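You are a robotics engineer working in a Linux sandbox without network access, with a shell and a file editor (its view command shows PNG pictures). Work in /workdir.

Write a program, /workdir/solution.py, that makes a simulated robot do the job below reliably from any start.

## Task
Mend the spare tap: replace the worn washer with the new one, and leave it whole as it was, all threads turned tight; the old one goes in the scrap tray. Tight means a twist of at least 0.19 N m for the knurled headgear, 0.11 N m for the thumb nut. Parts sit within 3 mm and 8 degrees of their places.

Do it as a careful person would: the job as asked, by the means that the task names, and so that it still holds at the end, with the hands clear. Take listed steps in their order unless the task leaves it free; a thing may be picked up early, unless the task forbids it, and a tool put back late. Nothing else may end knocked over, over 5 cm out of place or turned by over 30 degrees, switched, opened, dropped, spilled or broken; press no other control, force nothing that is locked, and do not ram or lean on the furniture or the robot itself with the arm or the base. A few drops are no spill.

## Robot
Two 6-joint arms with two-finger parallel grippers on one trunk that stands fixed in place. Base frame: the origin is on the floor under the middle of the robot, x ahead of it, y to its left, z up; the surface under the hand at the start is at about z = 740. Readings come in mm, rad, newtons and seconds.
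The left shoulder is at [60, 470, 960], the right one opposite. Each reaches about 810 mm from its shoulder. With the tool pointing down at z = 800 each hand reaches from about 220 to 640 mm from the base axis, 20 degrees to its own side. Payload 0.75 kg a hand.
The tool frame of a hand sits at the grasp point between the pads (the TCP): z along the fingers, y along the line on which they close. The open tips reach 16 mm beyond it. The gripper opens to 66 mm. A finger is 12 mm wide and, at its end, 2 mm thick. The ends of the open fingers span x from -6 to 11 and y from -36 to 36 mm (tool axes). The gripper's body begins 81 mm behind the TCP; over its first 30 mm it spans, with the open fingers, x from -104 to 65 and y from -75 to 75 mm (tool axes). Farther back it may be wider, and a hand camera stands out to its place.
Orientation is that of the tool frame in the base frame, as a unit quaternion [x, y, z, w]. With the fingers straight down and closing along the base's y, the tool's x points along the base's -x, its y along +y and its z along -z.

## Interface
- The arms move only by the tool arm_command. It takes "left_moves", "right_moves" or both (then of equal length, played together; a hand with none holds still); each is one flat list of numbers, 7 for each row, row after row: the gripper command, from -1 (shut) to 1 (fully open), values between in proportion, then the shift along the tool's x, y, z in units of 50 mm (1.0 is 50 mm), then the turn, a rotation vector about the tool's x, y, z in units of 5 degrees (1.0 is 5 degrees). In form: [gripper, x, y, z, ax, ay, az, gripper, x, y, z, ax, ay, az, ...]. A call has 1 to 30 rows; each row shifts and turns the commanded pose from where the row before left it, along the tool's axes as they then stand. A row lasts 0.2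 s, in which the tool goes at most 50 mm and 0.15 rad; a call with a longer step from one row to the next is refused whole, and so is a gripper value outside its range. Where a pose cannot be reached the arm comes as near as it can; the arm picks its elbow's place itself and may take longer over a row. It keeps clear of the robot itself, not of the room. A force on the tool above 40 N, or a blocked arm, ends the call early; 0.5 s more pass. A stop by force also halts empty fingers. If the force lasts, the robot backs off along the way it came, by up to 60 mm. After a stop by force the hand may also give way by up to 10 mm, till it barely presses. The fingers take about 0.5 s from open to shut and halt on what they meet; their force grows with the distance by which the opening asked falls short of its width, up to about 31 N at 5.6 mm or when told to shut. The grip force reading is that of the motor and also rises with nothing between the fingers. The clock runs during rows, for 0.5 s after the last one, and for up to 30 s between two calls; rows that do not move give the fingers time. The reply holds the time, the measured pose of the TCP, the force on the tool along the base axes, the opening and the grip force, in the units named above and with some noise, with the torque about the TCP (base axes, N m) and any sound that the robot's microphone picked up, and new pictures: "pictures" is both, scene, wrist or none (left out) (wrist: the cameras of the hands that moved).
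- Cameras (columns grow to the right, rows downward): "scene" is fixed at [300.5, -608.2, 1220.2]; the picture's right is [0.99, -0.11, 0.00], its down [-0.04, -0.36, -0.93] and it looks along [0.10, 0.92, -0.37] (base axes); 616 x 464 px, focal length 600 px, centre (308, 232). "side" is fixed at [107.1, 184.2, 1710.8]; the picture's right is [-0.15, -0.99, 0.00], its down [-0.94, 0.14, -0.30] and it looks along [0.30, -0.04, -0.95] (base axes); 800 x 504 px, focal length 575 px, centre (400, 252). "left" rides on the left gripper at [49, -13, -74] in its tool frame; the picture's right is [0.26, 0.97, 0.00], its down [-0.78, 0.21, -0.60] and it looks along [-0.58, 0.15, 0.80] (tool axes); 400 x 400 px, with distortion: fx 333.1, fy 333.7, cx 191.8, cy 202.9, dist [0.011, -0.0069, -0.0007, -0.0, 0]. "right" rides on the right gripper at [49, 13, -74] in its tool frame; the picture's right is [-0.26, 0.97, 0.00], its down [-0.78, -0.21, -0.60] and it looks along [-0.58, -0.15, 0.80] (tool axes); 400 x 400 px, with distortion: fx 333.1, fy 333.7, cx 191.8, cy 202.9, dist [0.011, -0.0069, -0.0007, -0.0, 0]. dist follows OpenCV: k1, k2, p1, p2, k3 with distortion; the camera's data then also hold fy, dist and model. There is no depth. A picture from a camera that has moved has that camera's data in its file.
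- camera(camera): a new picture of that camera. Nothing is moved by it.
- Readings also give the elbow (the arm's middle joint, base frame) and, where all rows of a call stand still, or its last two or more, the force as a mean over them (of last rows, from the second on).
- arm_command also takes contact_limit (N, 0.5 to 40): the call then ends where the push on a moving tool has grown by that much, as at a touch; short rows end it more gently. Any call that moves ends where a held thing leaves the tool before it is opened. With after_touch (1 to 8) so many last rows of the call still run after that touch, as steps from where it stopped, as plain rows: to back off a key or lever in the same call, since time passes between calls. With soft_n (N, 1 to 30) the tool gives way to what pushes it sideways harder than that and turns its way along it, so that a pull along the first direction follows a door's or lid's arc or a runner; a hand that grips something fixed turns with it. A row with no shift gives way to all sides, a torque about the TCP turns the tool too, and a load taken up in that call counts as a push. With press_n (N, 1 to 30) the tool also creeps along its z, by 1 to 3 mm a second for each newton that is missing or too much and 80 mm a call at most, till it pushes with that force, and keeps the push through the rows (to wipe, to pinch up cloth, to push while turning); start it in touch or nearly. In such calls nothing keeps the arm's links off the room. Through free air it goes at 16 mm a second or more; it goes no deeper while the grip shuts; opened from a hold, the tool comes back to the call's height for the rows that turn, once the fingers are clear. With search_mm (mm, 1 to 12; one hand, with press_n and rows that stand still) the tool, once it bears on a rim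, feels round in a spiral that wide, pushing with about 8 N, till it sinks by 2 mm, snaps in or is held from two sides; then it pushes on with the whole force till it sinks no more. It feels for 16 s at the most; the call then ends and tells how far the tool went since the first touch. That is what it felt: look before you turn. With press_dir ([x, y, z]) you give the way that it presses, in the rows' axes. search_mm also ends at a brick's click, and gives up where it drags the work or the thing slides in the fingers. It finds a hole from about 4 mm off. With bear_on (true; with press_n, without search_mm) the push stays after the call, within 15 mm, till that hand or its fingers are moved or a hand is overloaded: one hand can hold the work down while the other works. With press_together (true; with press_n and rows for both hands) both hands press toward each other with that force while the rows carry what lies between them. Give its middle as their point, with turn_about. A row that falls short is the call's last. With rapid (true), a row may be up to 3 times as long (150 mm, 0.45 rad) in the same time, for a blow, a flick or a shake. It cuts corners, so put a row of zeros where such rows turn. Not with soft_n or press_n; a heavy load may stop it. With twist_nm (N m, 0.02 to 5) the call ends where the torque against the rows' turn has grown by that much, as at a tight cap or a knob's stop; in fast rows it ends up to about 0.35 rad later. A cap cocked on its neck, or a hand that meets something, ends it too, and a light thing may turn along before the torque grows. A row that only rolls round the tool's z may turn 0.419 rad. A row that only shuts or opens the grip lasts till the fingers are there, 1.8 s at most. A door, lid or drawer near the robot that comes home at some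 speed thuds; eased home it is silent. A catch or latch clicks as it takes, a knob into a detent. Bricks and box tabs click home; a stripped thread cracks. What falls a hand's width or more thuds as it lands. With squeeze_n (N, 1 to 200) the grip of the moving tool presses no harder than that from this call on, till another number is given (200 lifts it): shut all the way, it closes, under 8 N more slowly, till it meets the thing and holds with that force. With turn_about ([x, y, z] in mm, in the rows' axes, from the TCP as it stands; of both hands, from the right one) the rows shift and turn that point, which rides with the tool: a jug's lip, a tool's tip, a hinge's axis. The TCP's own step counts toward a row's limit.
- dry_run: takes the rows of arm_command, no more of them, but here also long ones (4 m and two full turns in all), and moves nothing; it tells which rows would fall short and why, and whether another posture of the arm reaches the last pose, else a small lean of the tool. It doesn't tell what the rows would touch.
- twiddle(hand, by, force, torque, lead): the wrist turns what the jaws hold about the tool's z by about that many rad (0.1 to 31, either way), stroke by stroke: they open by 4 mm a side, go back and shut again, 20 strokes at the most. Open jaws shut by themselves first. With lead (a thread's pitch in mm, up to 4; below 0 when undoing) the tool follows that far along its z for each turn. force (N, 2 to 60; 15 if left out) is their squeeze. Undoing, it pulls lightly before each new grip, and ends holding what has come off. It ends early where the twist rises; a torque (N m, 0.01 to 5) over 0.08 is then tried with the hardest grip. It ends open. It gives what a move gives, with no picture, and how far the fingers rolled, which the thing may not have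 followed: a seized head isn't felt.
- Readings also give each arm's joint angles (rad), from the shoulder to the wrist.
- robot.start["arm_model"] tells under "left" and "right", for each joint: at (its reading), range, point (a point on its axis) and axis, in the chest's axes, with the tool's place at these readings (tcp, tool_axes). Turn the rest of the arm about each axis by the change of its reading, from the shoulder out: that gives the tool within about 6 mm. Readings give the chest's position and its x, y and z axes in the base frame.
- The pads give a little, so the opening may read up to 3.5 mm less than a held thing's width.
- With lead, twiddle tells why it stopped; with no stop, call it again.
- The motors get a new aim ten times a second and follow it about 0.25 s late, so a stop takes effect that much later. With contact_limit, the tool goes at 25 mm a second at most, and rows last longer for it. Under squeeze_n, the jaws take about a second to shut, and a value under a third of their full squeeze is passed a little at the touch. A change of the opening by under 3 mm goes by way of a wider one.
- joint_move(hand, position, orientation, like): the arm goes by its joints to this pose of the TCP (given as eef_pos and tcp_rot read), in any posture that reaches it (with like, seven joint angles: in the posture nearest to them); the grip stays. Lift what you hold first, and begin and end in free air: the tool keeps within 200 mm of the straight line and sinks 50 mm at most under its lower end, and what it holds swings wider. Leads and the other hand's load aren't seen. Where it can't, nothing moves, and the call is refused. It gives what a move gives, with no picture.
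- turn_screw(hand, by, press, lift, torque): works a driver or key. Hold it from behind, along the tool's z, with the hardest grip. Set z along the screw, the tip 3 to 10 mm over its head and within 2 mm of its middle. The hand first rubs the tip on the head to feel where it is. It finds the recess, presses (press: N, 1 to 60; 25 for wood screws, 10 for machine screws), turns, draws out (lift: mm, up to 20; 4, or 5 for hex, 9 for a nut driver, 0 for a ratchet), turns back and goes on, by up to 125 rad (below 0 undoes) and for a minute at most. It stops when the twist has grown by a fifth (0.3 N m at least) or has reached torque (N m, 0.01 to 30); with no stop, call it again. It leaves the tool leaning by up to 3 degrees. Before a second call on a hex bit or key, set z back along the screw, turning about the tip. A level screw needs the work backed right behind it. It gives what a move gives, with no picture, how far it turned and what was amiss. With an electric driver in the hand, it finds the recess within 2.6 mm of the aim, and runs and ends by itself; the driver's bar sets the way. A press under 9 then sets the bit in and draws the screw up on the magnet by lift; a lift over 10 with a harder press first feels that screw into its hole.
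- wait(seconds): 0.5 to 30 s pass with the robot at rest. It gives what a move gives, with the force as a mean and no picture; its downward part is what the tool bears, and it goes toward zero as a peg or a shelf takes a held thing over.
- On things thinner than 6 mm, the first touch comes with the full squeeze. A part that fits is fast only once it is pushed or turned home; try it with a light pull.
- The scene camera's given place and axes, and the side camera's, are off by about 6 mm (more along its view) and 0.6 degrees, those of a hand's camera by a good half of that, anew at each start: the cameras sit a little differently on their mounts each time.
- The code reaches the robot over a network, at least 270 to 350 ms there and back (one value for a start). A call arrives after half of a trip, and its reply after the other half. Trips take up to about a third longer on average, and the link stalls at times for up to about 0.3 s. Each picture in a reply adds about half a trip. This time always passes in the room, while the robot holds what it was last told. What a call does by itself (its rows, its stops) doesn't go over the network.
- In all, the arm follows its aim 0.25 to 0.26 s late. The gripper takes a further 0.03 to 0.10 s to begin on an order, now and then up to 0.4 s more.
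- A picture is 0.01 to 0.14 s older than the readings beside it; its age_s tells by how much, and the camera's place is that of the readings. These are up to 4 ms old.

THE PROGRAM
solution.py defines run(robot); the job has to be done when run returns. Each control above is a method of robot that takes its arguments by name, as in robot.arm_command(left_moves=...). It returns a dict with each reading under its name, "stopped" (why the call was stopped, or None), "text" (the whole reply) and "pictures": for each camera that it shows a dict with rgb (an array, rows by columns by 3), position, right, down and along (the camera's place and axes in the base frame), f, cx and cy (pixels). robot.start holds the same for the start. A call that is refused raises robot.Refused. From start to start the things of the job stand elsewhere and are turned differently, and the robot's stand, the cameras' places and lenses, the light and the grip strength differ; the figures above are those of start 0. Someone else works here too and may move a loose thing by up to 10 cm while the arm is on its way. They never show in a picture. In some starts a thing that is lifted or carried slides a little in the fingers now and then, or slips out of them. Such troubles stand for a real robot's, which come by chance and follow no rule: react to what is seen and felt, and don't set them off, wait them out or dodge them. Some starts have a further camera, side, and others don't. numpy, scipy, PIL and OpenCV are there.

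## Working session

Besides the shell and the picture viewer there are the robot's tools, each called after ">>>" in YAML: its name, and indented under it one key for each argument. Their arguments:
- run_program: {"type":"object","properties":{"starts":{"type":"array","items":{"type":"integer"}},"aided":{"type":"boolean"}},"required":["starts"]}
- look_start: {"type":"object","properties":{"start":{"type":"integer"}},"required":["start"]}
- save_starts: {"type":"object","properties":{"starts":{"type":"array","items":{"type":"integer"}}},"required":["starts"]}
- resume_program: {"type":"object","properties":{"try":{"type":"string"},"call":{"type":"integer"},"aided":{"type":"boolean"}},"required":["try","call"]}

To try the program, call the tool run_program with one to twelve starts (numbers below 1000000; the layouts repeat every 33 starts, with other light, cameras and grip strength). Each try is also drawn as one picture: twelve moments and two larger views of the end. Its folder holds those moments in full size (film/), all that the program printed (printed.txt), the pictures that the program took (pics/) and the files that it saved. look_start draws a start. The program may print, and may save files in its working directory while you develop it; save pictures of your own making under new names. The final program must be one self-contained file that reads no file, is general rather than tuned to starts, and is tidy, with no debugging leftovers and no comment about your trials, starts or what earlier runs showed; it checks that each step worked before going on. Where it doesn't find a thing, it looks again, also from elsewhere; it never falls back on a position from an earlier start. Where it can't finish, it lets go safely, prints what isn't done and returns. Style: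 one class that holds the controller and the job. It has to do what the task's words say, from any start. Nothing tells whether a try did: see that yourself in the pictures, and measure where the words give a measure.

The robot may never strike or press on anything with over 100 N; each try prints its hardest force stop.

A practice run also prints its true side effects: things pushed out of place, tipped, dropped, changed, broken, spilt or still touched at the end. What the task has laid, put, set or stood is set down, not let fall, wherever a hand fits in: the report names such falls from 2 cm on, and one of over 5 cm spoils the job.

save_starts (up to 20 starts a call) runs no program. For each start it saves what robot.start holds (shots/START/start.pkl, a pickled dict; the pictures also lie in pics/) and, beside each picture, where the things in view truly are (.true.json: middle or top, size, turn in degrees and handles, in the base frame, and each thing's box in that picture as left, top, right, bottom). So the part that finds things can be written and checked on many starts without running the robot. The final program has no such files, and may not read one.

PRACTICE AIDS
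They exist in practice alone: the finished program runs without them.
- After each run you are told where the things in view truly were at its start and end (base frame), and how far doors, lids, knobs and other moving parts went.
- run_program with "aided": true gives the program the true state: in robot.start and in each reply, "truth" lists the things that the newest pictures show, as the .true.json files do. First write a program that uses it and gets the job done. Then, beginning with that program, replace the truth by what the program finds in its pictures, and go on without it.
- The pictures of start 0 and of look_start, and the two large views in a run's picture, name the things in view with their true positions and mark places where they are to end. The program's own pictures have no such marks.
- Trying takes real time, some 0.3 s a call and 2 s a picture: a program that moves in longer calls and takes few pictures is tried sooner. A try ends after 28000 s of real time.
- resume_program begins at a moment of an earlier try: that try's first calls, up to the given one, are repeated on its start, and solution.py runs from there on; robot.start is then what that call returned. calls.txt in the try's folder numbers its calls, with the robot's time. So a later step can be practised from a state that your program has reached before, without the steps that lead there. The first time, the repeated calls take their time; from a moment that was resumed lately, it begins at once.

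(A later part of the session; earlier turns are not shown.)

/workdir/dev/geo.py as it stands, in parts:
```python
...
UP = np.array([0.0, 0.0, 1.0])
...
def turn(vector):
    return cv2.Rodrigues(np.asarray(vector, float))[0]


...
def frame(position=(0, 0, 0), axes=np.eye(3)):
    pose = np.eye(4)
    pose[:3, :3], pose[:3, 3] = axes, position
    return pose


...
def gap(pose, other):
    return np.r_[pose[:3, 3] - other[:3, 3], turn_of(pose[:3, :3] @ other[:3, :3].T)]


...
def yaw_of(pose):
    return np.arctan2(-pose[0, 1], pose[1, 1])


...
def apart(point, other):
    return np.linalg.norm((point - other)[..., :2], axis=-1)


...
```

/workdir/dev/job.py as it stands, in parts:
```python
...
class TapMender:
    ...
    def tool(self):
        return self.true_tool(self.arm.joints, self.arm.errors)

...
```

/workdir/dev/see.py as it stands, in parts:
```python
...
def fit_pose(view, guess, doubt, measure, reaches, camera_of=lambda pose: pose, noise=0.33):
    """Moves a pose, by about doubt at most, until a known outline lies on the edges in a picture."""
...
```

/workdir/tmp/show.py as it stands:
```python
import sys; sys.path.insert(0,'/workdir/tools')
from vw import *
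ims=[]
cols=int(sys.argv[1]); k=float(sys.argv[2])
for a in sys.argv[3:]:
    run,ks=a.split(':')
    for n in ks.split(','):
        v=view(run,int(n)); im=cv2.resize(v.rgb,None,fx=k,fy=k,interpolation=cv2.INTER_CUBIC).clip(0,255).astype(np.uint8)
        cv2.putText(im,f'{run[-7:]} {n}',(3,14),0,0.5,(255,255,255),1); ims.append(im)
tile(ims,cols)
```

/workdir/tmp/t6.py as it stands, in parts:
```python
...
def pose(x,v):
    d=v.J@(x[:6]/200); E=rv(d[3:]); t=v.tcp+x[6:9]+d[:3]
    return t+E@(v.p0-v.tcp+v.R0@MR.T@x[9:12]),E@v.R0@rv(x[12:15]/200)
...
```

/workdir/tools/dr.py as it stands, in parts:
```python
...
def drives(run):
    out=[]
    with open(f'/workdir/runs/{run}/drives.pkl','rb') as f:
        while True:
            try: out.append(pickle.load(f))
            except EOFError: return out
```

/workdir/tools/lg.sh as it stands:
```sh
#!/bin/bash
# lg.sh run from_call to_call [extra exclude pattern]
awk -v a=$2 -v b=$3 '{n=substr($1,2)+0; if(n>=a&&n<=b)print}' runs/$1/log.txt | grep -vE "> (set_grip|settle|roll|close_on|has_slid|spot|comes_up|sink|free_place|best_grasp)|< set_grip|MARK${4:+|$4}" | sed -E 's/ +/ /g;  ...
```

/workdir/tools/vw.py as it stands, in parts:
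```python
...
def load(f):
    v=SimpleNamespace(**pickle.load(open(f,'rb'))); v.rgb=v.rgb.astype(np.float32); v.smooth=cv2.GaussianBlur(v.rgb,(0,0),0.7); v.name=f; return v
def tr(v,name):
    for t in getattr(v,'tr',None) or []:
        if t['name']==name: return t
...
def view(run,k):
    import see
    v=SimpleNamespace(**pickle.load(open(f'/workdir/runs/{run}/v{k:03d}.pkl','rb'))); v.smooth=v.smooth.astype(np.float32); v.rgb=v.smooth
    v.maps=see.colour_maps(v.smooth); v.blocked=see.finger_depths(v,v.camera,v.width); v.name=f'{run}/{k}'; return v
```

View /workdir/tmp/a.png

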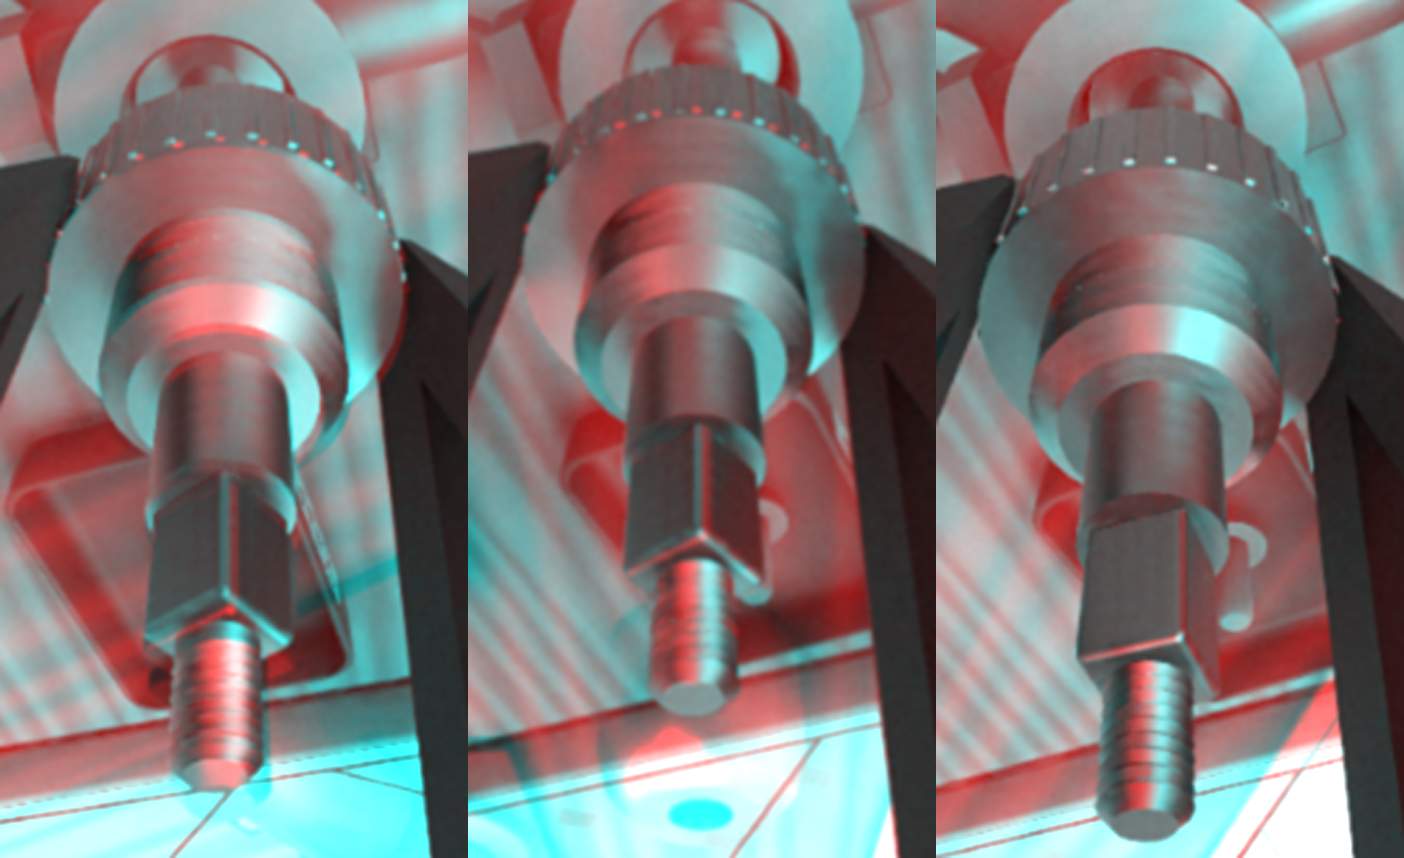

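```bash
cd /workdir; cat > tmp/c1.py <<'EOF'
import sys; sys.path.insert(0,'/workdir/tools')
from vw import *
from see import *
for run in sys.argv[1:]:
  print(run)
  for f in sorted(glob.glob(f'runs/{run}/v*.pkl'))[16:]:
    k=int(f[-7:-4]); v=view(run,k)
    cam=np.linalg.inv(v.tap)@v.pose
    fit=fit_pose(v,cam,np.r_[3,3,3,0.003,0.003,0.003],plate_edges,(8,5,3,2))
    t=tr(v,{'headgear':'knurled headgear','bell':'bell cover','handle':'cross handle','nut':'thumb nut'}.get(v.held,v.held)) if v.held else None
    z=(t['foot_top_z'][0]-(v.tool@v.in_hand)[2,3]) if t else np.nan
    if fit and fit.count>30: print(k,v.held,fit.count,round(fit.share,2),gap(fit.pose,cam)[:3],np.degrees(gap(fit.pose,cam)[3:]),'dz %.1f'%z,'w',v.width)
    elif t: print(k,v.held,'dz %.1f'%z,'w',v.width)
EOF
python3 tmp/c1.py 030_start11 030_start6; tools/lg.sh 030_start11 246 262
```

```text
030_start11
17 None 68 1.0 [ 0.3  -0.02  0.06] [ 0.01 -0.01  0.08] dz nan w 66.1
18 nut 49 1.0 [ 0.79  0.46 -0.3 ] [ 0.03 -0.01  0.05] dz -0.5 w 21.8
19 nut dz -1.1 w 21.8
20 None 47 1.0 [0.48 0.73 0.21] [-0.06  0.    0.07] dz nan w 35.6
21 handle 71 1.0 [-0.98  0.02 -0.78] [ 0.02 -0.35  0.  ] dz -1.5 w 28.4
22 handle 49 1.0 [ 0.74 -1.59  1.15] [ 0.57 -0.34  0.31] dz -1.2 w 28.4
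23 None 71 1.0 [0.2  0.11 0.01] [ 0.04 -0.09  0.16] dz nan w 50.6
24 bell 74 1.0 [ 0.21  0.14 -0.04] [ 0.03 -0.03  0.02] dz 0.1 w 47.0
25 bell 49 1.0 [ 1.12 -0.15  0.8 ] [-0.04 -0.04  0.01] dz 1.0 w 46.6
26 None 80 1.0 [ 0.13  0.42 -0.1 ] [ 0.02 -0.1   0.05] dz nan w 65.5
27 headgear 63 1.0 [ 1.15  0.69 -0.13] [ 0.03 -0.02  0.06] dz 0.1 w 37.3
28 headgear dz -0.5 w 37.3
29 None 73 0.99 [ 0.24  0.34 -0.23] [ 0.11 -0.16  0.13] dz nan w 52.4
30 worn washer 73 0.99 [ 0.36  0.32 -0.23] [ 0.03 -0.06  0.1 ] dz -6.4 w 10.6
31 worn washer 47 1.0 [ 0.48 -0.13  2.48] [-0.03  0.06  0.13] dz 0.2 w 10.6
32 worn washer dz -0.1 w 10.6
33 None 84 1.0 [2.21 0.66 0.49] [-0.13  0.02  0.01] dz nan w 65.5
34 None 41 0.95 [ 2.05  0.62 -0.07] [ 0.08 -0.05 -0.09] dz nan w 29.5
35 new washer dz -0.0 w 10.6
36 new washer dz 0.4 w 10.6
37 new washer 74 1.0 [ 0.44  0.29 -0.11] [ 0.05 -0.08  0.11] dz -0.4 w 10.6
38 None 59 1.0 [ 0.24  0.35 -0.38] [ 0.1  -0.13  0.16] dz nan w 29.5
39 None 80 0.95 [ 3.57 -1.87  4.79] [ 0.38  0.07 -0.08] dz nan w 65.5
41 headgear dz 0.0 w 37.3
42 headgear dz -0.6 w 37.3
43 headgear 32 1.0 [ 1.14  0.35 -0.09] [ 0.01 -0.01  0.08] dz -3.6 w 36.9
44 headgear 32 1.0 [1.22 0.33 0.1 ] [ 0.01 -0.01  0.1 ] dz -2.6 w 36.9
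45 headgear 33 1.0 [1.09 0.67 0.2 ] [ 0.01 -0.01  0.04] dz -3.2 w 36.7
46 headgear 36 1.0 [1.21 0.5  0.37] [-0.   -0.03  0.11] dz -3.3 w 36.9
47 headgear 33 1.0 [1.19 0.28 0.18] [ 0.01 -0.01  0.07] dz -3.0 w 36.9
48 headgear 33 1.0 [ 1.1   0.36 -0.02] [ 0.01 -0.01  0.05] dz -3.8 w 36.9
49 headgear 35 1.0 [1.13 0.46 0.11] [ 0.01 -0.02  0.05] dz -4.3 w 36.9
50 headgear 35 1.0 [1.05 0.35 0.19] [ 0.01 -0.02  0.03] dz -3.3 w 36.9
51 headgear dz -3.6 w 36.9
030_start6
17 None 87 1.0 [-0.   -0.15 -0.05] [-0.07 -0.   -0.01] dz nan w 65.9
18 nut 47 1.0 [-0.04 -0.14 -0.18] [-0.02  0.02 -0.05] dz -0.0 w 21.8
19 nut dz 0.0 w 21.8
20 None 72 1.0 [-0.37 -0.25 -0.03] [-0.04 -0.07 -0.  ] dz nan w 35.8
21 handle 70 1.0 [-3.35  0.13 -1.17] [-0.1  -0.76 -0.06] dz -1.3 w 29.8
22 handle dz -2.3 w 29.8
23 None 89 1.0 [-0.25 -0.43 -0.19] [-0.   -0.08 -0.01] dz nan w 49.6
24 bell 78 1.0 [-0.28 -0.55  0.06] [ 0.05 -0.07 -0.03] dz 0.1 w 47.4
25 bell 43 0.86 [ 4.95 -4.96 -6.32] [-0.17 -0.39 -0.4 ] dz -0.7 w 47.0
26 None 94 1.0 [-0.53 -0.29 -0.33] [-0.06 -0.1  -0.02] dz nan w 65.9
27 headgear 53 1.0 [-0.12 -0.45 -0.05] [-0.01  0.02 -0.06] dz 0.3 w 37.1
28 headgear 33 0.85 [ 2.73 -2.12 -2.53] [-0.17  0.   -0.15] dz 0.1 w 37.1
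29 None 90 0.99 [-0.31 -0.85 -0.33] [ 0.03 -0.08 -0.05] dz nan w 51.8
30 worn washer 91 1.0 [-0.16 -0.72 -0.11] [ 0.02 -0.04 -0.06] dz 0.3 w 10.6
31 worn washer 48 1.0 [-0.61  0.66 -0.62] [-0.   -0.   -0.07] dz -0.5 w 10.6
32 worn washer dz -0.5 w 10.6
35 new washer dz 0.0 w 10.6
36 new washer dz 0.1 w 10.6
37 new washer 89 1.0 [-0.27 -0.57  0.02] [-0.02 -0.02 -0.04] dz 0.3 w 10.6
38 None 82 1.0 [ 0.03 -0.71 -0.01] [ 0.02 -0.02 -0.07] dz nan w 29.4
39 None 58 1.0 [1.8  0.02 1.73] [-0.12  0.63 -0.23] dz nan w 65.6
41 headgear dz -0.0 w 37.1
42 headgear dz -0.1 w 37.1
43 headgear dz -2.2 w 36.8
44 headgear dz -2.3 w 36.8
45 headgear dz -2.7 w 36.8
46 headgear dz -2.8 w 36.8
47 headgear dz -3.8 w 36.8
48 headgear dz -3.1 w 36.8
49 headgear dz -3.5 w 36.8
50 headgear dz -3.8 w 36.8
51 headgear 35 0.9 [ 2.32 -1.95 -1.72] [-0.14  0.02 -0.18] dz -3.4 w 36.8
246 trim [0.61 0.43 1.61] <[156.36 214.17 96.39] y-109> j-1.55 F[5.3 -1.8 -1.3] Mz 0.0 w 51.7
247 move [1.23 0.68 0.13] <[155.82 213.96 27.87] y-109> j-1.56 F[-2.3 0.4 1.2] Mz 0.02 w 51.7
248 look 40 headgear [157.8 215.1] z0.0 y120.0 t0
249 trim [-0.24 0.51 0.04] <[157.1 213.42 27.96] y-109> j-1.56 F[2.6 -0.3 -0.8] Mz 0.01 w 51.7
250 < close_on in_hand [1.58 -0.02 28.02] tilt [-0.37 0.06] part <[157.05 214.36 -0.] y-109 l[0. -0.]> w 37.3 
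251 look 41 headgear [156.8 215.1] z0.0 y120.0 t0
252 move [0.75 -0.35 2.38] <[156.03 213.35 50.65] y-109> j-1.56 F[0.6 -0.1 -3.4] Mz 0.04 w 37.3
253 look 42 headgear [156.8 215.1] z22.0 y120.0 t1
253 < has_slid False in_hand [0.82 -0.06 28.03] tilt [-0.37 0.06] part <[156.02 214.01 22.62] y-109 l[0.38 -0.08]> w 37.3 0.92 0.92 [0.97 1.48] [0.13 
253 > offer headgear
254 move [0.08 -1.34 1.81] <[156.04 214.65 135.22] y-109> j-1.56 F[0. -0.7 -2.5] Mz 0.05 w 36.9
256 move [-1.67 -0.41 -2.63] <[1.69 0.87 141.66] y52> j1.85 F[-4.7 5.7 -1.] Mz -0.05 w 36.9
257 look 43 headgear [2. 1.] z110.0 y-74.0 t1
257 < has_slid False in_hand [0.82 -0.06 28.03] tilt [-0.37 0.06] part <[1.67 0.41 113.63] y53 l[-0.7 -0.12]> w 36.9 0.71 0.72 [0.67 6.71] [-0.33 0.23
257 > thread_on 0.84 [0. 0. 0.]
258 move [-0.85 -0.01 3.64] <[1.25 0.2 125.4] y48> j1.78 F[-0.7 -0.4 -3.1] Mz 0.06 w 36.9
259 trim [-0.02 -0.9 2.45] <[0.56 1.03 126.58] y48> j1.77 F[-2.3 3.2 -3.1] Mz -0.06 w 36.9
260 trim [-0.94 0.54 0.86] <[1.37 -0.29 128.18] y48> j1.78 F[-2.3 2.8 -3.6] Mz 0.07 w 36.9
261 trim [-0.83 -0.32 -0.05] <[1.28 0.52 129.09] y48> j1.78 F[-1.4 0.5 -1.8] Mz 0.0 w 36.9
262 trim [-0.04 -1.17 -0.26] <[0.61 1.24 129.29] y48> j1.78 F[-3.7 5.1 -2.9] Mz -0.02 w 36.9
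```

```bash
cd /workdir; python3 tools/err.py runs/030_start{0,1,7,8,9,10} | grep -vE " (18|21|24|27|30) "; for s in 0 1 2 4 5 6 7 8 9 10 11 12; do echo -n "$s: "; grep -E "> offer|< thread_on|< catches|has_slid True|X " runs/030_start$s/log.txt | sed -E 's/.*> offer (new )?/|/; s/.*thread_on True.*/T/; s/.*thread_on False.*/f/; s/.*catches True.*/C/; s/.*catches False.*/n/; s/.*has_slid True.*/S/; s/.*X .*/X/' | tr '\n' ' '; echo; done
```

```text
030_start0
   37 new washer   n1 roll    -0 radial/lat/z [0.7 0.4 0.2] fwd/left [0.7 0.4] tilt [1]
   43 headgear     n1 roll   104 radial/lat/z [ 0.1 -0.6  0.5] fwd/left [-0.6  0.1] tilt [1]
   49 bell         n1 roll    -0 radial/lat/z [ 0.4  0.3 -0.7] fwd/left [0.4 0.3] tilt [1]
030_start1
   37 new washer   n1 roll     0 radial/lat/z [-0.2  0.6  0.1] fwd/left [-0.2  0.6] tilt [1]
   43 headgear     n1 roll   104 radial/lat/z [ 0.5 -0.2 -1.2] fwd/left [-0.3 -0.4] tilt [1]
   49 bell         n1 roll     0 radial/lat/z [-0.7  0.3 -0.7] fwd/left [-0.7  0.3] tilt [1]
030_start7
030_start8
   37 new washer   n1 roll    -0 radial/lat/z [ 1.2  0.4 -0.2] fwd/left [1.2 0.4] tilt [1]
   43 headgear     n1 roll   104 radial/lat/z [ 0.2  0.9 -0.1] fwd/left [ 0.9 -0.4] tilt [1]
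   49 bell         n3 roll    -0 radial/lat/z [ 2.5  0.1 -4.8] fwd/left [2.5 0.1] tilt [0, 6]
   60 handle       n2 roll    17 radial/lat/z [ 0.4  1.2 -2.6] fwd/left [0.8 1. ] tilt [2, 2]
   67 nut          n1 roll   150 radial/lat/z [ 0.1  1.3 -0.7] fwd/left [ 0.6 -1.2] tilt [1]
030_start9
   37 new washer   n1 roll    -0 radial/lat/z [ 0.8 -0.5 -0.4] fwd/left [ 0.8 -0.5] tilt [1]
   44 headgear     n1 roll   104 radial/lat/z [-0.2  0.4 -0.1] fwd/left [0.4 0.1] tilt [1]
   50 bell         n1 roll     0 radial/lat/z [-0.6 -0.4 -0. ] fwd/left [-0.6 -0.4] tilt [0]
   59 handle       n1 roll    28 radial/lat/z [-0.7 -0.5 -1.3] fwd/left [-0.8 -0.1] tilt [2]
   65 nut          n1 roll   150 radial/lat/z [-0.1  0.5 -0.2] fwd/left [ 0.3 -0.4] tilt [0]
030_start10
   37 new washer   n1 roll    -0 radial/lat/z [ 0.1  0.4 -0.1] fwd/left [0.1 0.4] tilt [1]
   43 headgear     n1 roll   104 radial/lat/z [ 0.3  0.4 -0.4] fwd/left [ 0.3 -0.4] tilt [0]
   49 bell         n1 roll     0 radial/lat/z [ 0.2  1.2 -0.5] fwd/left [0.2 1.2] tilt [0]
   58 handle       n1 roll    16 radial/lat/z [-0.1  0.4 -1.5] fwd/left [0.1 0.4] tilt [2]
   64 nut          n1 roll   150 radial/lat/z [-0.2 -0.   0. ] fwd/left [0.2 0.1] tilt [0]
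0: |washer T |headgear T C |bell T X 
1: |washer T |headgear T C |bell T X X X 
2: |washer T |headgear T C |bell T |handle T |nut T C 
4: |washer T |headgear T C |bell S T |handle T |nut T C 
5: S |washer T |headgear T n T n S f f f f f f X X 
6: |washer T |headgear f S f f f f S f f f X X 
7: X X X X X 
8: |washer T |headgear T C |bell S f f T |handle f T |nut T C 
9: |washer T |headgear T C |bell T |handle T |nut T C 
10: |washer S T |headgear T C |bell T |handle T |nut T C 
11: S S |washer T |headgear f f f f f f f S f X X 
12: S |washer S f f f f f f f f X X 
```

```bash
cd /workdir; for s in 0 1 7; do echo == $s; n=$(grep -m1 " X " runs/030_start$s/log.txt | sed -E 's/^\[([0-9]+).*/\1/'); tools/lg.sh 030_start$s $((n-12)) $n; done; tail -20 runs/030_start7/log.txt | cut -c1-150
```

```text
== 0
325 trim [-0.85 0.02 -0.79] <[3.17 -1.77 139.58] y-46> j-0.00 F[-5. 4.3 0.2] Mz -0.08 w 47.3
326 trim [-1.1 0.24 -0.68] <[3.37 -1.97 139.48] y-46> j-0.00 F[-1. 0.9 -0.6] Mz -0.09 w 47.3
327 trim [1.5 -0.81 6.26] <[1.49 -1.28 124.45] y-46> j-0.00 F[-1. 1.5 -3.3] Mz -0.09 w 47.3
327 < sink True 
328 move [0.88 -0.93 7.12] <[1.24 -0.7 117.69] y-46> j0.00 F[-2.6 0.9 -2.6] Mz 0.08 w 47.3
329 trim [0.14 -0.69 4.74] <[1.93 -0.91 120.09] y-46> j0.00 F[0.3 -0.7 -1.4] Mz 0.04 w 47.3
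330 trim [-0.17 0.44 1.12] <[2.15 -1.82 123.72] y-46> j0.00 F[-1.4 0.5 -1.6] Mz 0.06 w 47.3
331 trim [0.19 -0.37 1.41] <[1.96 -1.2 115.41] y-45> j0.00 F[0.2 -0.7 -1.4] Mz 0.02 w 47.3
331 < sink True 
332 trim [0.07 0.33 -0.42] <[2.09 -1.85 107.24] y-45> j0.00 F[1.2 -1.9 -0.3] Mz 0.07 w 47.3
332 < sink True 
332 < thread_on True 
334 move [-0.06 0.67 -0.71] <[2.53 -2.17 128.03] y-46> j-0.00 F[1.3 -1.2 -0.2] Mz 0.08 w 66.0
334 > inspect bell
335 move [-0.31 0.05 -0.09] <[2.83 -2.2 174.09] y-46> j0.00 F[1.8 -2.3 0.7] Mz 0.01 w 66.0
336 move [-0.9 -0.26 0.4] <[-2.42 11.85 173.6] y-74> j-0.50 F[3.7 -3.6 -0.4] Mz 0.03 w 66.0
337 look 50 bell [1. -0.] z78.0 y-90.0 t0
337 < inspect {pose=<[0.22 0.34 80.55] y0 l[0. 0.]> score=0.85 rise=2.55} 
337 X put_on the bell is not seated
337 > withdraw
== 1
363 look 54 handle [-51.4 -122.2] z0.0 y-126.0 t0
363 < spot {pose=<[-51.43 -122.32 0.] y54 l[0. -0.]> score=0.96} 
365 move [-6.27 7.53 -5.85] <[-44.74 -132.66 40.35] y-81> j-0.34 F[2.4 -4.3 0.8] Mz 0.06 w 50.0
366 move [-4.27 6.26 -3.37] <[-46.73 -131.47 37.87] y-81> j-0.33 F[-2. 1.9 -0.2] Mz -0.01 w 50.0
367 trim [-2.15 5.05 -4.69] <[-48.66 -130.51 39.19] y-81> j-0.35 F[-4.5 9.7 -0.3] Mz 0.08 w 50.0
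368 move [-4.63 8.49 -9.53] <[-46.4 -133.58 27.53] y-81> j-0.34 F[-1.8 3.5 0.8] Mz 0.04 w 50.0
369 look 55 handle [-51.4 -122.2] z0.0 y-126.0 t0
370 move [-5.36 8.54 -9.53] <[-45.91 -133.68 27.53] y-81> j-0.34 F[-1.8 2.2 1.5] Mz 0.04 w 50.0
371 move [-5.46 8.89 -9.23] <[-45.82 -133.99 27.22] y-81> j-0.34 F[2.1 -3.7 3.3] Mz 0.0 w 50.0
372 move [-4.66 9.29 -9.23] <[-46.61 -134.39 27.22] y-81> j-0.33 F[3.1 -7.3 2.7] Mz -0.07 w 50.0
373 move [-4.47 9.84 -9.22] <[-46.82 -134.9 27.21] y-81> j-0.34 F[0.1 -1.1 3.2] Mz 0.02 w 50.0
375 X close_on the fingers missed the handle
375 X fetch the fingers missed the handle
375 X put_on the fingers missed the handle
375 > withdraw
== 7
95 move [0.09 -0.93 1.57] <[-1.8 12.75 172.43] y-82> j-0.53 F[-0.4 -0.2 -0.1] Mz 0.05 w 36.6
96 look 20 handle [0. 0.] z124.0 y-90.0 t0
96 < inspect {pose=<[-0.58 -0.27 124.59] y1 l[0. -0.]> score=0.93 rise=0.59} 
96 > reach_for handle 124 -0.77
98 move [-0.39 2.63 2.74] <[2.53 -4.72 171.26] y-45> j0.13 F[3.8 -5.2 0.4] Mz -0.01 w 49.5
99 move [0.47 0.66 0.73] <[1.69 -2.76 161.27] y-44> j0.14 F[1.8 -1.8 0.5] Mz 0.08 w 49.5
100 move [-1.52 -1.72 -1.21] <[3.65 -0.42 143.21] y-44> j0.14 F[1. -0.6 -0.1] Mz -0.07 w 49.5
101 trim [-0.25 -0.04 0.21] <[2.45 -2.02 141.79] y-44> j0.13 F[2. -3. 0.] Mz 0.02 w 49.5
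102 < close_on in_hand [3.02 0.12 17.68] tilt [0.16 -0.56] part <[0. 0. 124.] y1 l[0. 0.]> w 29.0 
102 > draw_out
103 move [2. -0.84 1.82] <[0.39 -1.34 153.32] y-44> j0.13 F[-1.9 2.1 -2.2] Mz 0.07 w 29.0
104 trim [-1.38 0.99 1.62] <[3.5 -3.08 153.57] y-45> j0.13 F[3.8 -5.2 -0.6] Mz -0.06 w 28.7
105 move [0.99 -1.7 3.48] <[1.26 -0.51 165.18] y-44> j0.13 F[2.8 -3. -2.] Mz -0.07 w 28.7
106 move [0.28 1.2 0.43] <[0.99 -1.68 175.26] y-44> j0.14 F[4.2 -5.2 -0.1] Mz -0.01 w 28.7
107 look 21 handle [-1. 1.] z156.0 y-90.0 t1
107 < has_slid False in_hand [3.02 0.12 17.68] tilt [0.16 -0.56] part <[-1.27 0.5 157.6] y1 l[0.06 -0.26]> w 28.7 0.95 0.95 [1.72 1.34] [0.19 -0.46 0.
107 X free_place a place is out of reach
107 X take_off a place is out of reach
107 > withdraw
107 X free_place a place is out of reach
107 X withdraw a place is out of reach
107 X mend a place is out of reach
107 Traceback (most recent call last):
         ~~~~~~^^
  File "/workdir/dev/dbg2.py", line 79, in g
    r=f(s,*a,**k)
  File "/workdir/dev/job.py", line 733, in mend
    self.withdraw()
    ~~~~~~~~~~~~~^^
  File "/workdir/dev/dbg2.py", line 79, in g
    r=f(s,*a,**k)
  File "/workdir/dev/job.py", line 717, in withdraw
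    self.stand(self.free_place(self.held))
               ~~~~~~~~~~~~~~~^^^^^^^^^^^
  File "/workdir/dev/dbg2.py", line 79, in g
    r=f(s,*a,**k)
  File "/workdir/dev/job.py", line 403, in free_place
    options.append(self.roomiest(choices, heights, PARTS[name].opening))
                   ~~~~~~~~~~~~~^^^^^^^^^^^^^^^^^^^^^^^^^^^^^^^^^^^^^^^
  File "/workdir/dev/job.py", line 385, in roomiest
    raise Setback("a place is out of reach")
geo.Setback: a place is out of reach
```

```bash
cd /workdir; tools/lg.sh 030_start1 356 364; python3 tmp/show.py 4 1 030_start1:22,54,55 030_start0:50 030_start8:48,49,50,51
```

```text
356 move [-1.84 1.84 -1.09] <[1.79 -1.8 175.09] y-47> j0.03 F[4.2 -4. 1.4] Mz -0.03 w 66.0
357 move [1.08 -0.95 0.79] <[-1.03 0.9 167.21] y-47> j0.03 F[-1.8 4.1 -2.2] Mz 0.01 w 66.0
358 look 53 handle [-51.4 -122.2] z0.0 y-126.0 t0
358 < square_yaw 0.18 
358 > fetch handle
359 < best_grasp <[-51.03 -124.54 18.] y-80 l[0. 0.]> 
360 move [0.03 -0.09 -0.01] <[-0.21 0.4 174.01] y-47> j0.03 F[-0.1 -0.4 -0.3] Mz 0.01 w 66.0
361 move [-4.3 1.45 -1.18] <[-49.35 -111.25 175.18] y-80> j-0.34 F[-4.6 10.8 -2.1] Mz 0.01 w 66.0
362 move [-4.6 3.92 -0.83] <[-49.04 -113.68 83.83] y-80> j-0.34 F[-3.1 5.7 0.1] Mz 0.0 w 66.0
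363 look 54 handle [-51.4 -122.2] z0.0 y-126.0 t0
363 < spot {pose=<[-51.43 -122.32 0.] y54 l[0. -0.]> score=0.96} 
```

View /workdir/tmp/a.png

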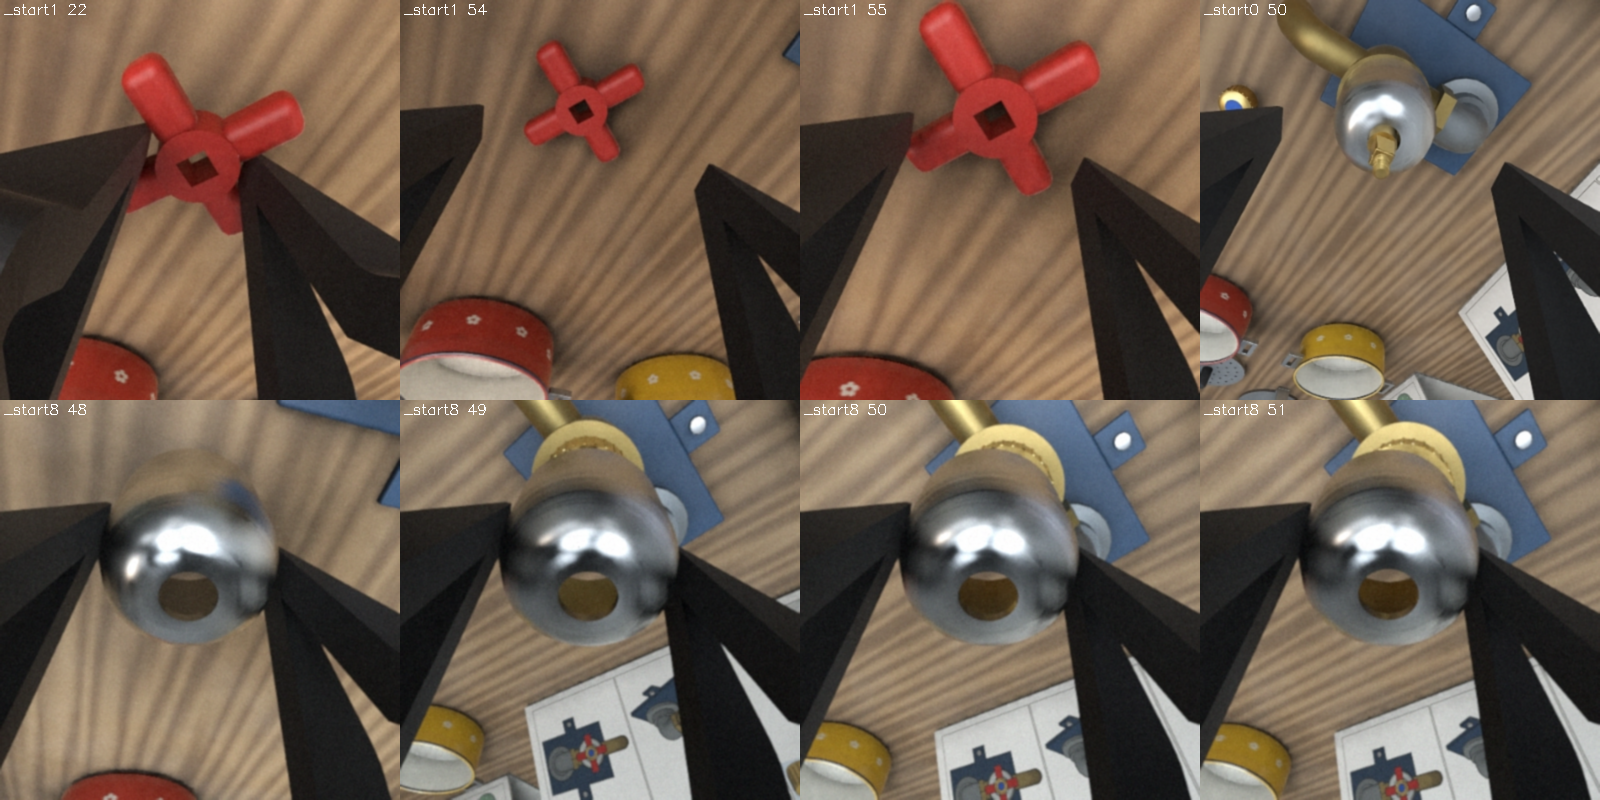

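```bash
cd /workdir; cat tools/dr.py; python3 - <<'EOF'
import sys; sys.path.insert(0,'tools')
from dr import *
import numpy as np
np.set_printoptions(precision=1,suppress=True,linewidth=200)
for d in drives('030_start1'):
    if 355<=d['n']<=372 or 110<=d['n']<=120: print(d['n'],'goal',np.round(d['goal'],2),'left',(d['goal']-d['q1'])*1000,'sag',d['sag0']*1000)
EOF
grep '!!' runs/030_start*/log.txt | sed -E 's/[0-9.]+/N/g' | cut -d'!' -f3 | cut -c1-160| sort | uniq -c | sort -rn | head
```

```text
import pickle,glob,numpy as np
np.set_printoptions(precision=1,suppress=True,linewidth=200)
def drives(run):
    out=[]
    with open(f'/workdir/runs/{run}/drives.pkl','rb') as f:
        while True:
            try: out.append(pickle.load(f))
            except EOFError: return out
110 goal [ 1.1  0.9  1.1  0.   1.1 -0.3] left [ 0.5  3.7 -9.3  2.6 -4.3  1.5] sag [  0.8 -15.    9.7   9.6  -4.7  -6.2]
111 goal [ 1.1  0.9  1.1  0.   1.1 -0.3] left [ 0.3  0.7  2.9  3.1 -5.8 -0.2] sag [  0.8 -15.    9.7   9.6  -4.7  -6.2]
113 goal [ 1.1  0.9  1.1  0.   1.1 -0.3] left [ 0.2 -9.2  7.1 -0.1 -4.2  0.9] sag [  0.8 -15.    9.7   9.6  -4.7  -6.2]
114 goal [ 1.1  0.7  0.9  0.   1.5 -0.3] left [  0.3   1.8 -11.8   1.5   3.7  -0.1] sag [  0.9 -18.3  12.2   9.6  -6.2  -5.9]
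115 goal [ 0.9  0.4  1.5  0.   1.2 -0.6] left [ -0.4   8.3 -14.9  -0.3   8.8  -3.9] sag [  1.  -17.6   8.7  10.1  -4.9  -5.9]
118 goal [ 0.9  0.4  1.5  0.   1.2 -0.1] left [  0.4  12.  -10.7  -0.5   1.5   1.6] sag [  0.9 -14.7   5.2  10.   -1.8  -7.3]
119 goal [ 0.9  0.5  1.5  0.   1.1 -0.1] left [ 0.2  4.5 -4.2 -2.8  0.7  2.5] sag [  1.  -11.2   1.7   9.8  -1.3  -6.7]
120 goal [ 0.9  0.5  1.6  0.   1.1 -0.1] left [-0.2  1.3 -2.8  1.8 -1.7 -5.1] sag [ 1.1 -9.6  0.2  8.9 -1.  -5.9]
355 goal [0.9 0.4 1.5 0.  1.2 0. ] left [ 0.3 -3.2  9.1  1.1 -0.  -1.9] sag [-19.6 -12.5 -11.   -2.3  19.6 -46.9]
356 goal [0.9 0.4 1.5 0.  1.2 0. ] left [-0.2 -0.9 -1.3 -1.1 -4.5  0.6] sag [-19.5 -13.6  -7.8  -1.9  19.6 -47.5]
359 goal [0.9 0.4 1.5 0.  1.2 0. ] left [-0.8  2.7 -4.4  2.1  5.2  0.8] sag [-19.6 -13.9  -8.3  -2.3  18.  -47.3]
360 goal [ 1.1  0.7  1.1  0.   1.4 -0.3] left [  4.3 -14.6  30.    4.9 -17.4   5.7] sag [-19.9 -13.   -9.8  -1.6  19.8 -47.1]
361 goal [ 1.1  0.8  1.2  0.   1.2 -0.3] left [  3.8 -18.4  38.    2.6 -19.    5.8] sag [-18.4 -16.5  -6.3   0.1  16.3 -45.1]
364 goal [ 1.1  0.9  1.1  0.   1.1 -0.3] left [  4.6 -12.9  46.9   0.1 -17.3   1.2] sag [-17.  -20.   -2.8   1.   12.8 -43. ]
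365 goal [ 1.1  0.9  1.1  0.   1.1 -0.3] left [  1.7 -15.   42.2   1.6 -17.5  -2.2] sag [-15.4 -23.5   0.7   1.1   9.3 -42.6]
366 goal [ 1.1  0.9  1.1  0.   1.2 -0.3] left [ -0.  -10.6  37.7  -0.6 -22.9   5.9] sag [-14.8 -27.    4.2   1.7   5.8 -43.4]
367 goal [ 1.1  0.9  1.1  0.   1.1 -0.3] left [  1.4  -2.4  39.9  -0.5 -16.4   1.7] sag [-14.8 -30.5   7.7   1.5   2.3 -41.4]
369 goal [ 1.1  0.9  1.1  0.   1.1 -0.3] left [  2.2  -2.3  39.7   0.4 -14.4   2.4] sag [-14.4 -31.3  11.2   1.3  -1.2 -40.8]
370 goal [ 1.1  0.9  1.1  0.   1.1 -0.3] left [ 2.3 -0.6 35.1  0.1 -7.  -0.2] sag [-13.6 -32.1  14.7   1.4  -4.7 -39.9]
371 goal [ 1.1  0.9  1.1  0.   1.1 -0.3] left [ 0.6 -0.7 35.4  0.1 -7.1 -1.8] sag [-12.8 -32.3  18.2   1.4  -7.1 -40. ]
372 goal [ 1.1  0.9  1.1  0.   1.1 -0.3] left [ 0.   1.2 31.4 -0.3 -0.6  3.5] sag [-12.6 -32.6  21.7   1.5  -9.6 -40.6]
     12  arm_command {'stopped': 'stopped in row N (left hand): the torque grew by the amount asked; the commanded pose is now the measured one', 'stopped in row N (lef
```

```bash
cd /workdir; for s in 0 1 2 4 8 9 10; do echo == $s; awk '/> offer headgear/{p=1} /> put_on bell/{p=0} p' runs/030_start$s/log.txt | grep -E "look|thread_on|trim|roll True|roll False|comes_up" | awk '/look/{print; next} /> thread_on/{print;next} /< thread_on/{print last; n=0; next} /trim/{last=$0; next} /roll/{if(n++<1)print}' | sed -E 's/ +/ /g; s/\[ /[/g; s/^\[([0-9]+) [0-9]+s\]/\1/; s/ l\[[^]]*\]>/>/; s/ F\[.*//' | cut -c1-120; done
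```

```text
== 0
251 · look 43 headgear [-1. -2.] z112.0 y-83.0 t1
251 > thread_on 1.00 [0. 0. 0.]
258 · trim [-0.09 -0.06 -0.48] [-0.27 -0.25 0.1 ] <[0.5 0.86 103.53] y57> j5 1.79
259 < roll True <[-1.94 0.2 102.5 ] y165> j5 -2.61
300 · look 44 headgear [0. 0.] z70.0 y-82.0 t0
== 1
253 · look 43 headgear [-0. 2.] z105.0 y-105.0 t1
253 > thread_on 1.21 [0. 0. 0.]
268 · trim [-0.08 -0.19 -1.63] [-0.51 -0.44 0.02] <[0.57 1.08 105.29] y69> j5 2.06
269 < roll True <[-0.93 0.17 103.98] y161> j5 -2.61
309 · look 44 headgear [0. 0.] z70.0 y-82.0 t0
== 2
247 · look 43 headgear [0.1 2. ] z111.0 y116.0 t0
247 > thread_on 1.35 [0. 0. 0.]
255 · trim [0.29 0.04 -0.98] [-0.41 -0.18 -0.13] <[-0.15 0.39 102.9 ] y78> j5 2.35
256 < roll True <[-0.83 0.03 101.88] y153> j5 -2.62
294 · look 44 headgear [0. 0.] z70.0 y143.0 t0
== 4
263 · look 46 headgear [-1. 1.] z107.0 y-86.0 t0
263 > thread_on 1.05 [0. 0. 0.]
269 · trim [-0.01 -0.97 -1.29] [-0.48 -0.42 -0.15] <[1.39 1.33 103.73] y60> j5 1.85
270 < roll True <[0.22 0.85 102.75] y164> j5 -2.62
307 · look 47 headgear [0. 0.] z70.0 y-81.0 t0
== 8
241 · look 43 headgear [-0.1 2. ] z108.0 y-94.0 t1
241 > thread_on 1.04 [0. 0. 0.]
248 · trim [0.78 0.57 -1.24] [-0.19 -0.64 -0.08] <[-0.48 -0.45 105.56] y60> j5 1.93
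249 < roll True <[-0.38 -0.47 104.58] y159> j5 -2.61
286 · look 44 headgear [0. 0.] z70.0 y-83.0 t0
== 9
246 · look 44 headgear [-2. 1.] z110.0 y-106.0 t1
246 > thread_on 1.20 [0. 0. 0.]
256 · trim [0.28 -0.09 -1.64] [-0.12 -0.1 0.07] <[-0.39 0.63 103.76] y69> j5 1.96
257 < roll True <[-0.59 0.02 102.55] y167> j5 -2.61
294 · look 45 headgear [0. 0.] z70.0 y-155.0 t0
== 10
247 · look 43 headgear [-1. 1.] z107.0 y-87.0 t0
247 > thread_on 1.06 [0. 0. 0.]
253 · trim [-0.13 0.52 -1.37] [0.02 -0.22 -0.03] <[0.44 0.67 104.53] y61> j5 1.89
254 < roll True <[-0.92 0.11 103.37] y163> j5 -2.60
291 · look 44 headgear [0. 0.] z70.0 y-78.0 t0
```

```bash
cd /workdir; cat > tmp/c2.py <<'EOF'
import sys; sys.path.insert(0,'/workdir/tools')
from vw import *
from see import *
np.set_printoptions(precision=1,suppress=True,linewidth=220)
for run in sys.argv[1:]:
  out=[]
  for f in sorted(glob.glob(f'runs/{run}/v*.pkl'))[16:]:
    k=int(f[-7:-4]); v=view(run,k)
    if apart(v.tool[:3,3],v.tap[:3,3])>20: continue
    cam=np.linalg.inv(v.tap)@v.pose
    fit=fit_pose(v,cam,np.r_[3,3,3,0.004,0.004,0.004],plate_edges,(8,5,3,2))
    if fit and fit.count>30 and fit.share>0.9:
        foot=frame(UP*25)
        e=gap(v.tap@fit.pose@np.linalg.inv(v.camera)@foot,v.tool@foot)[:3]
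        b=np.arctan2(*(v.tap[:2,3]-[60,470])[::-1])
        out.append((round(v.joints[5]*2)/2,v.held,turn(-UP*b)@e))
  print(run)
  for roll in sorted(set(o[0] for o in out)):
    E=np.array([o[2] for o in out if o[0]==roll]); print('   roll',roll,'n',len(E),'mean',E.mean(0),'sd',E.std(0), set(o[1] for o in out if o[0]==roll))
EOF
python3 tmp/c2.py 030_start{0,2,4,5,8,9,11,12}
```

```text
030_start0
   roll -2.5 n 2 mean [ 0.1  0.6 -0.2] sd [0.1 0.1 0. ] {'nut', 'headgear'}
   roll -0.5 n 8 mean [-0.2  0.1 -0.3] sd [0.2 0.2 0.2] {None}
   roll 0.0 n 5 mean [ 0.1  0.  -0.2] sd [0.3 0.2 0.1] {'handle', 'new washer', 'worn washer', 'bell'}
   roll 2.0 n 1 mean [-0.1  0.2 -0.2] sd [0. 0. 0.] {'headgear'}
030_start2
   roll -2.5 n 2 mean [ 0.2 -0.1 -0.2] sd [0.  0.1 0.1] {'nut', 'headgear'}
   roll -1.0 n 1 mean [-0.1 -0.3 -0.2] sd [0. 0. 0.] {None}
   roll -0.5 n 12 mean [-0.  -0.3 -0.2] sd [0.2 0.2 0.2] {None, 'handle'}
   roll 0.0 n 6 mean [-0.2 -0.6 -0.3] sd [0.4 0.3 0.1] {None, 'new washer', 'worn washer', 'handle', 'bell'}
   roll 2.0 n 1 mean [ 0.4 -0.7 -0.1] sd [0. 0. 0.] {'headgear'}
   roll 2.5 n 1 mean [ 0.2 -0.1  0. ] sd [0. 0. 0.] {'nut'}
030_start4
   roll -2.5 n 2 mean [ 0.1 -0.5 -0.4] sd [0.1 0.2 0.1] {'nut', 'headgear'}
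   roll -1.0 n 1 mean [-0.2 -0.5 -0.1] sd [0. 0. 0.] {None}
   roll -0.5 n 11 mean [-0.  -0.7 -0.3] sd [0.1 0.2 0.3] {None}
   roll 0.0 n 7 mean [ 0.2 -0.8 -0.2] sd [0.1 0.3 0.1] {None, 'new washer', 'worn washer', 'handle', 'bell'}
   roll 2.5 n 1 mean [ 0.1 -0.  -0.1] sd [0. 0. 0.] {'nut'}
030_start5
   roll -2.5 n 2 mean [ 0.  -0.8 -0.5] sd [0.  0.3 0.1] {'nut', 'headgear'}
   roll -0.5 n 6 mean [-0.  -0.8 -0.2] sd [0.1 0.3 0.2] {None}
   roll 0.0 n 4 mean [-0.  -1.1 -0.2] sd [0.1 0.2 0.1] {'handle', 'new washer', 'worn washer', 'bell'}
   roll 1.5 n 8 mean [-0.1 -1.1 -0.2] sd [0.2 0.1 0.1] {'headgear'}
030_start8
   roll -2.5 n 2 mean [ 0.1  0.3 -0.1] sd [0. 0. 0.] {'nut', 'headgear'}
   roll -1.0 n 1 mean [0.2 0.  0.2] sd [0. 0. 0.] {None}
   roll -0.5 n 11 mean [ 0.2  0.1 -0.1] sd [0.1 0.1 0.2] {None}
   roll 0.0 n 8 mean [ 0.5  0.1 -0. ] sd [0.2 0.3 0.2] {None, 'new washer', 'worn washer', 'handle', 'bell'}
   roll 0.5 n 2 mean [ 0.4  0.1 -0.4] sd [0.  0.  0.1] {'handle'}
   roll 2.5 n 1 mean [ 0.2  0.1 -0.1] sd [0. 0. 0.] {'nut'}
030_start9
   roll -2.5 n 2 mean [ 0.5  0.1 -0. ] sd [0.2 0.  0.1] {'nut', 'headgear'}
   roll -1.0 n 1 mean [ 0.1 -0.1 -0.1] sd [0. 0. 0.] {None}
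   roll -0.5 n 11 mean [ 0.1 -0.2 -0.2] sd [0.2 0.3 0.2] {None}
   roll 0.0 n 6 mean [-0.5 -0.5 -0.1] sd [0.7 0.7 0.3] {None, 'new washer', 'worn washer', 'handle', 'bell'}
   roll 0.5 n 1 mean [ 0.4  0.  -0.1] sd [0. 0. 0.] {'handle'}
   roll 2.5 n 1 mean [ 0.3 -0.2  0.2] sd [0. 0. 0.] {'nut'}
030_start11
   roll -2.5 n 2 mean [ 0.2  1.1 -0.2] sd [0.  0.2 0.1] {'nut', 'headgear'}
   roll -0.5 n 6 mean [-0.1  0.6 -0.1] sd [0.2 0.2 0.2] {None}
   roll 0.0 n 4 mean [ 0.2  0.2 -0.2] sd [0.2 0.7 0.2] {'handle', 'new washer', 'worn washer', 'bell'}
   roll 2.0 n 8 mean [0.3 1.1 0.1] sd [0.1 0.1 0.1] {'headgear'}
030_start12
   roll -2.5 n 2 mean [-0.  -0.3 -0.3] sd [0.1 0.  0.1] {'nut', 'headgear'}
   roll -0.5 n 5 mean [-0.  -0.3 -0.4] sd [0.2 0.2 0.2] {None}
   roll 0.0 n 11 mean [ 0.1 -0.3 -0.3] sd [0.4 0.6 0.3] {'handle', 'new washer', 'worn washer', 'bell'}
```

```bash
cd /workdir; cat > tmp/c3.py <<'EOF'
import sys,glob,pickle; sys.path[:0]=['/workdir/dev','/workdir/tools']
import numpy as np
from geo import *
np.set_printoptions(precision=1,suppress=True,linewidth=200)
TN={'nut':'thumb nut','handle':'cross handle','bell':'bell cover','headgear':'knurled headgear','worn washer':'worn washer','new washer':'new washer','tray':'scrap tray'}
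SH=np.array([60,470.])
for run in sys.argv[1:]:
    V=[pickle.load(open(f,'rb')) for f in sorted(glob.glob(f'{run}/v*.pkl'))]
    seq=[]
    for v in V:
        if not v['held']: seq.append(None); continue
        t=[t for t in v['tr'] if t['name']==TN[v['held']]]
        if not t: continue
        t=t[0]; T=v['tool'][:3,3]; tap=v['tap'][:3,3]
        b=lambda q:np.arctan2(*(q[:2]-SH)[::-1])
        seq.append((v['held'],T[2]-(t['centre'][2]+sum(t['foot_top_z'])/2)/2,np.degrees(b(T)-b(tap)),np.linalg.norm(T[:2]-SH)-np.linalg.norm(tap[:2]-SH),apart(T,tap),np.degrees(yaw_of(v['tool'])-b(T))))
    groups=[[]]
    for s in seq:
        if s is None: groups.append([])
        else: groups[-1].append(s)
    out=[]
    for g in groups:
        at=[s for s in g if s[4]<25]; off=[s for s in g if s[4]>=25]
        if at and off:
            first=g[0][4]<25
            o=off[:1] if first else off[:2]; a=at[:1]
            out.append(f"{g[0][0][:3]}{'v' if first else '^'}({o[0][2]:.0f},{o[0][3]:.0f}) {np.mean([s[1] for s in a])-np.mean([s[1] for s in o]):.1f}")
    print(run[-7:],' | '.join(out))
EOF
python3 tmp/c3.py runs/030_start*
```

```text
_start0 nutv(-12,12) -0.4 | hanv(6,-124) 0.6 | belv(17,-164) 0.7 | heav(-13,-43) -0.6 | worv(19,-94) 0.2 | new^(-7,-109) -0.2 | hea^(-13,-44) -0.4 | bel^(18,-161) 0.5
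_start1 nutv(5,-107) 0.5 | hanv(-12,82) -0.2 | belv(19,59) 0.9 | heav(13,-152) 0.7 | worv(21,-115) 0.4 | new^(4,141) 0.4 | hea^(13,-150) 1.0 | bel^(19,58) 0.5
start10 nutv(5,-106) 0.4 | hanv(13,-163) 0.0 | belv(-15,1) -0.3 | heav(-6,-114) 0.1 | worv(24,-92) -0.7 | new^(-10,64) 0.1 | hea^(-6,-116) -0.1 | bel^(-14,-1) 0.3 | han^(13,-165) 0.1 | nut^(5,-108) 0.1
start11 nutv(-11,68) -0.6 | hanv(9,-142) 0.3 | belv(18,55) 0.6 | heav(33,2) 2.7 | worv(21,-114) 1.4 | new^(-1,108) 0.3 | hea^(33,4) 2.6
start12 nutv(-12,-5) 0.1 | hanv(7,-127) -0.1 | belv(18,-161) -0.5 | heav(-9,-94) 0.3 | worv(19,-93) -0.3 | new^(-1,-98) -0.1
_start2 nutv(17,69) -0.6 | hanv(32,25) -2.0 | belv(-12,69) 0.2 | heav(8,-143) 0.2 | worv(21,-117) -1.1 | new^(-4,-112) -0.2 | hea^(8,-144) 0.2 | bel^(-12,70) 0.1 | han^(32,23) -1.2 | nut^(17,70) -0.6
_start4 nutv(7,-102) 0.5 | hanv(17,-147) -0.9 | belv(-16,-9) 0.6 | heav(-5,-116) 0.9 | worv(22,-91) -1.6 | new^(-23,92) 1.7 | hea^(-5,-116) 1.0 | bel^(-15,-11) 2.7 | han^(17,-146) -0.4 | nut^(7,-103) 0.1
_start5 nutv(-10,72) 0.8 | hanv(13,-153) -0.7 | belv(-1,-112) -0.2 | heav(16,78) -1.3 | worv(21,-115) -1.3 | new^(12,132) -1.0 | hea^(16,78) -1.0
_start6 nutv(-14,11) 0.3 | hanv(6,-118) -0.8 | belv(14,-196) -0.8 | heav(-7,-112) 0.5 | worv(19,-92) -0.8 | new^(-11,-54) 0.3 | hea^(-7,-113) 2.2
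_start7 nutv(5,-119) 0.8
_start8 nutv(8,-129) -0.4 | hanv(33,-8) 0.6 | belv(-10,45) -0.4 | heav(-3,-108) -0.2 | worv(21,-117) -0.1 | new^(-12,92) 0.2 | hea^(-3,-105) 0.1 | bel^(-10,45) 0.0 | han^(33,-12) 1.1 | nut^(8,-128) 0.2
_start9 nutv(-10,70) 0.5 | hanv(8,-114) -0.0 | belv(-18,81) 0.1 | heav(-7,-109) 0.1 | worv(22,-87) -0.8 | new^(-19,5) 0.3 | hea^(-13,-80) 0.0 | bel^(-18,82) 0.7 | han^(8,-115) -0.1 | nut^(-10,68) 0.2
```

```bash
cd /workdir; cat tools/moved.py; python3 tools/moved.py runs/030_start* runs/028_start* 2>&1 | cut -c1-160 | head -60
```

```text
import sys,glob,pickle,numpy as np
TN={'thumb nut':'nut','cross handle':'handle','bell cover':'bell','knurled headgear':'headgear','worn washer':'worn washer','new washer':'new washer','scrap tray':'tray'}
for run in sys.argv[1:]:
    last={}
    for f in sorted(glob.glob(run+'/v*.pkl')):
        v=pickle.load(open(f,'rb'))
        if v['held']: last.pop(v['held'],None)
        for t in [t for t in v['tr'] or [] if 'centre' in t]:
            n=TN.get(t['name'],t['name']); c=np.array(t['centre'])
            if n==v['held'] : continue
            if n in last and np.linalg.norm(c-last[n][1])>6 and last[n][1][2]<790: print(run,n,'moved between views',last[n][0],v['k'],last[n][1],c,'tilt',t['tilt'])
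            last[n]=(v['k'],c)
runs/030_start12 new washer moved between views 32 33 [372. 136. 759.] [361. 165. 759.] tilt 0
runs/030_start4 new washer moved between views 32 33 [339.  35. 759.] [272. -35. 759.] tilt 0
runs/028_start3 nut moved between views 37 38 [293. 236. 748.] [303. 290. 748.] tilt 0
```

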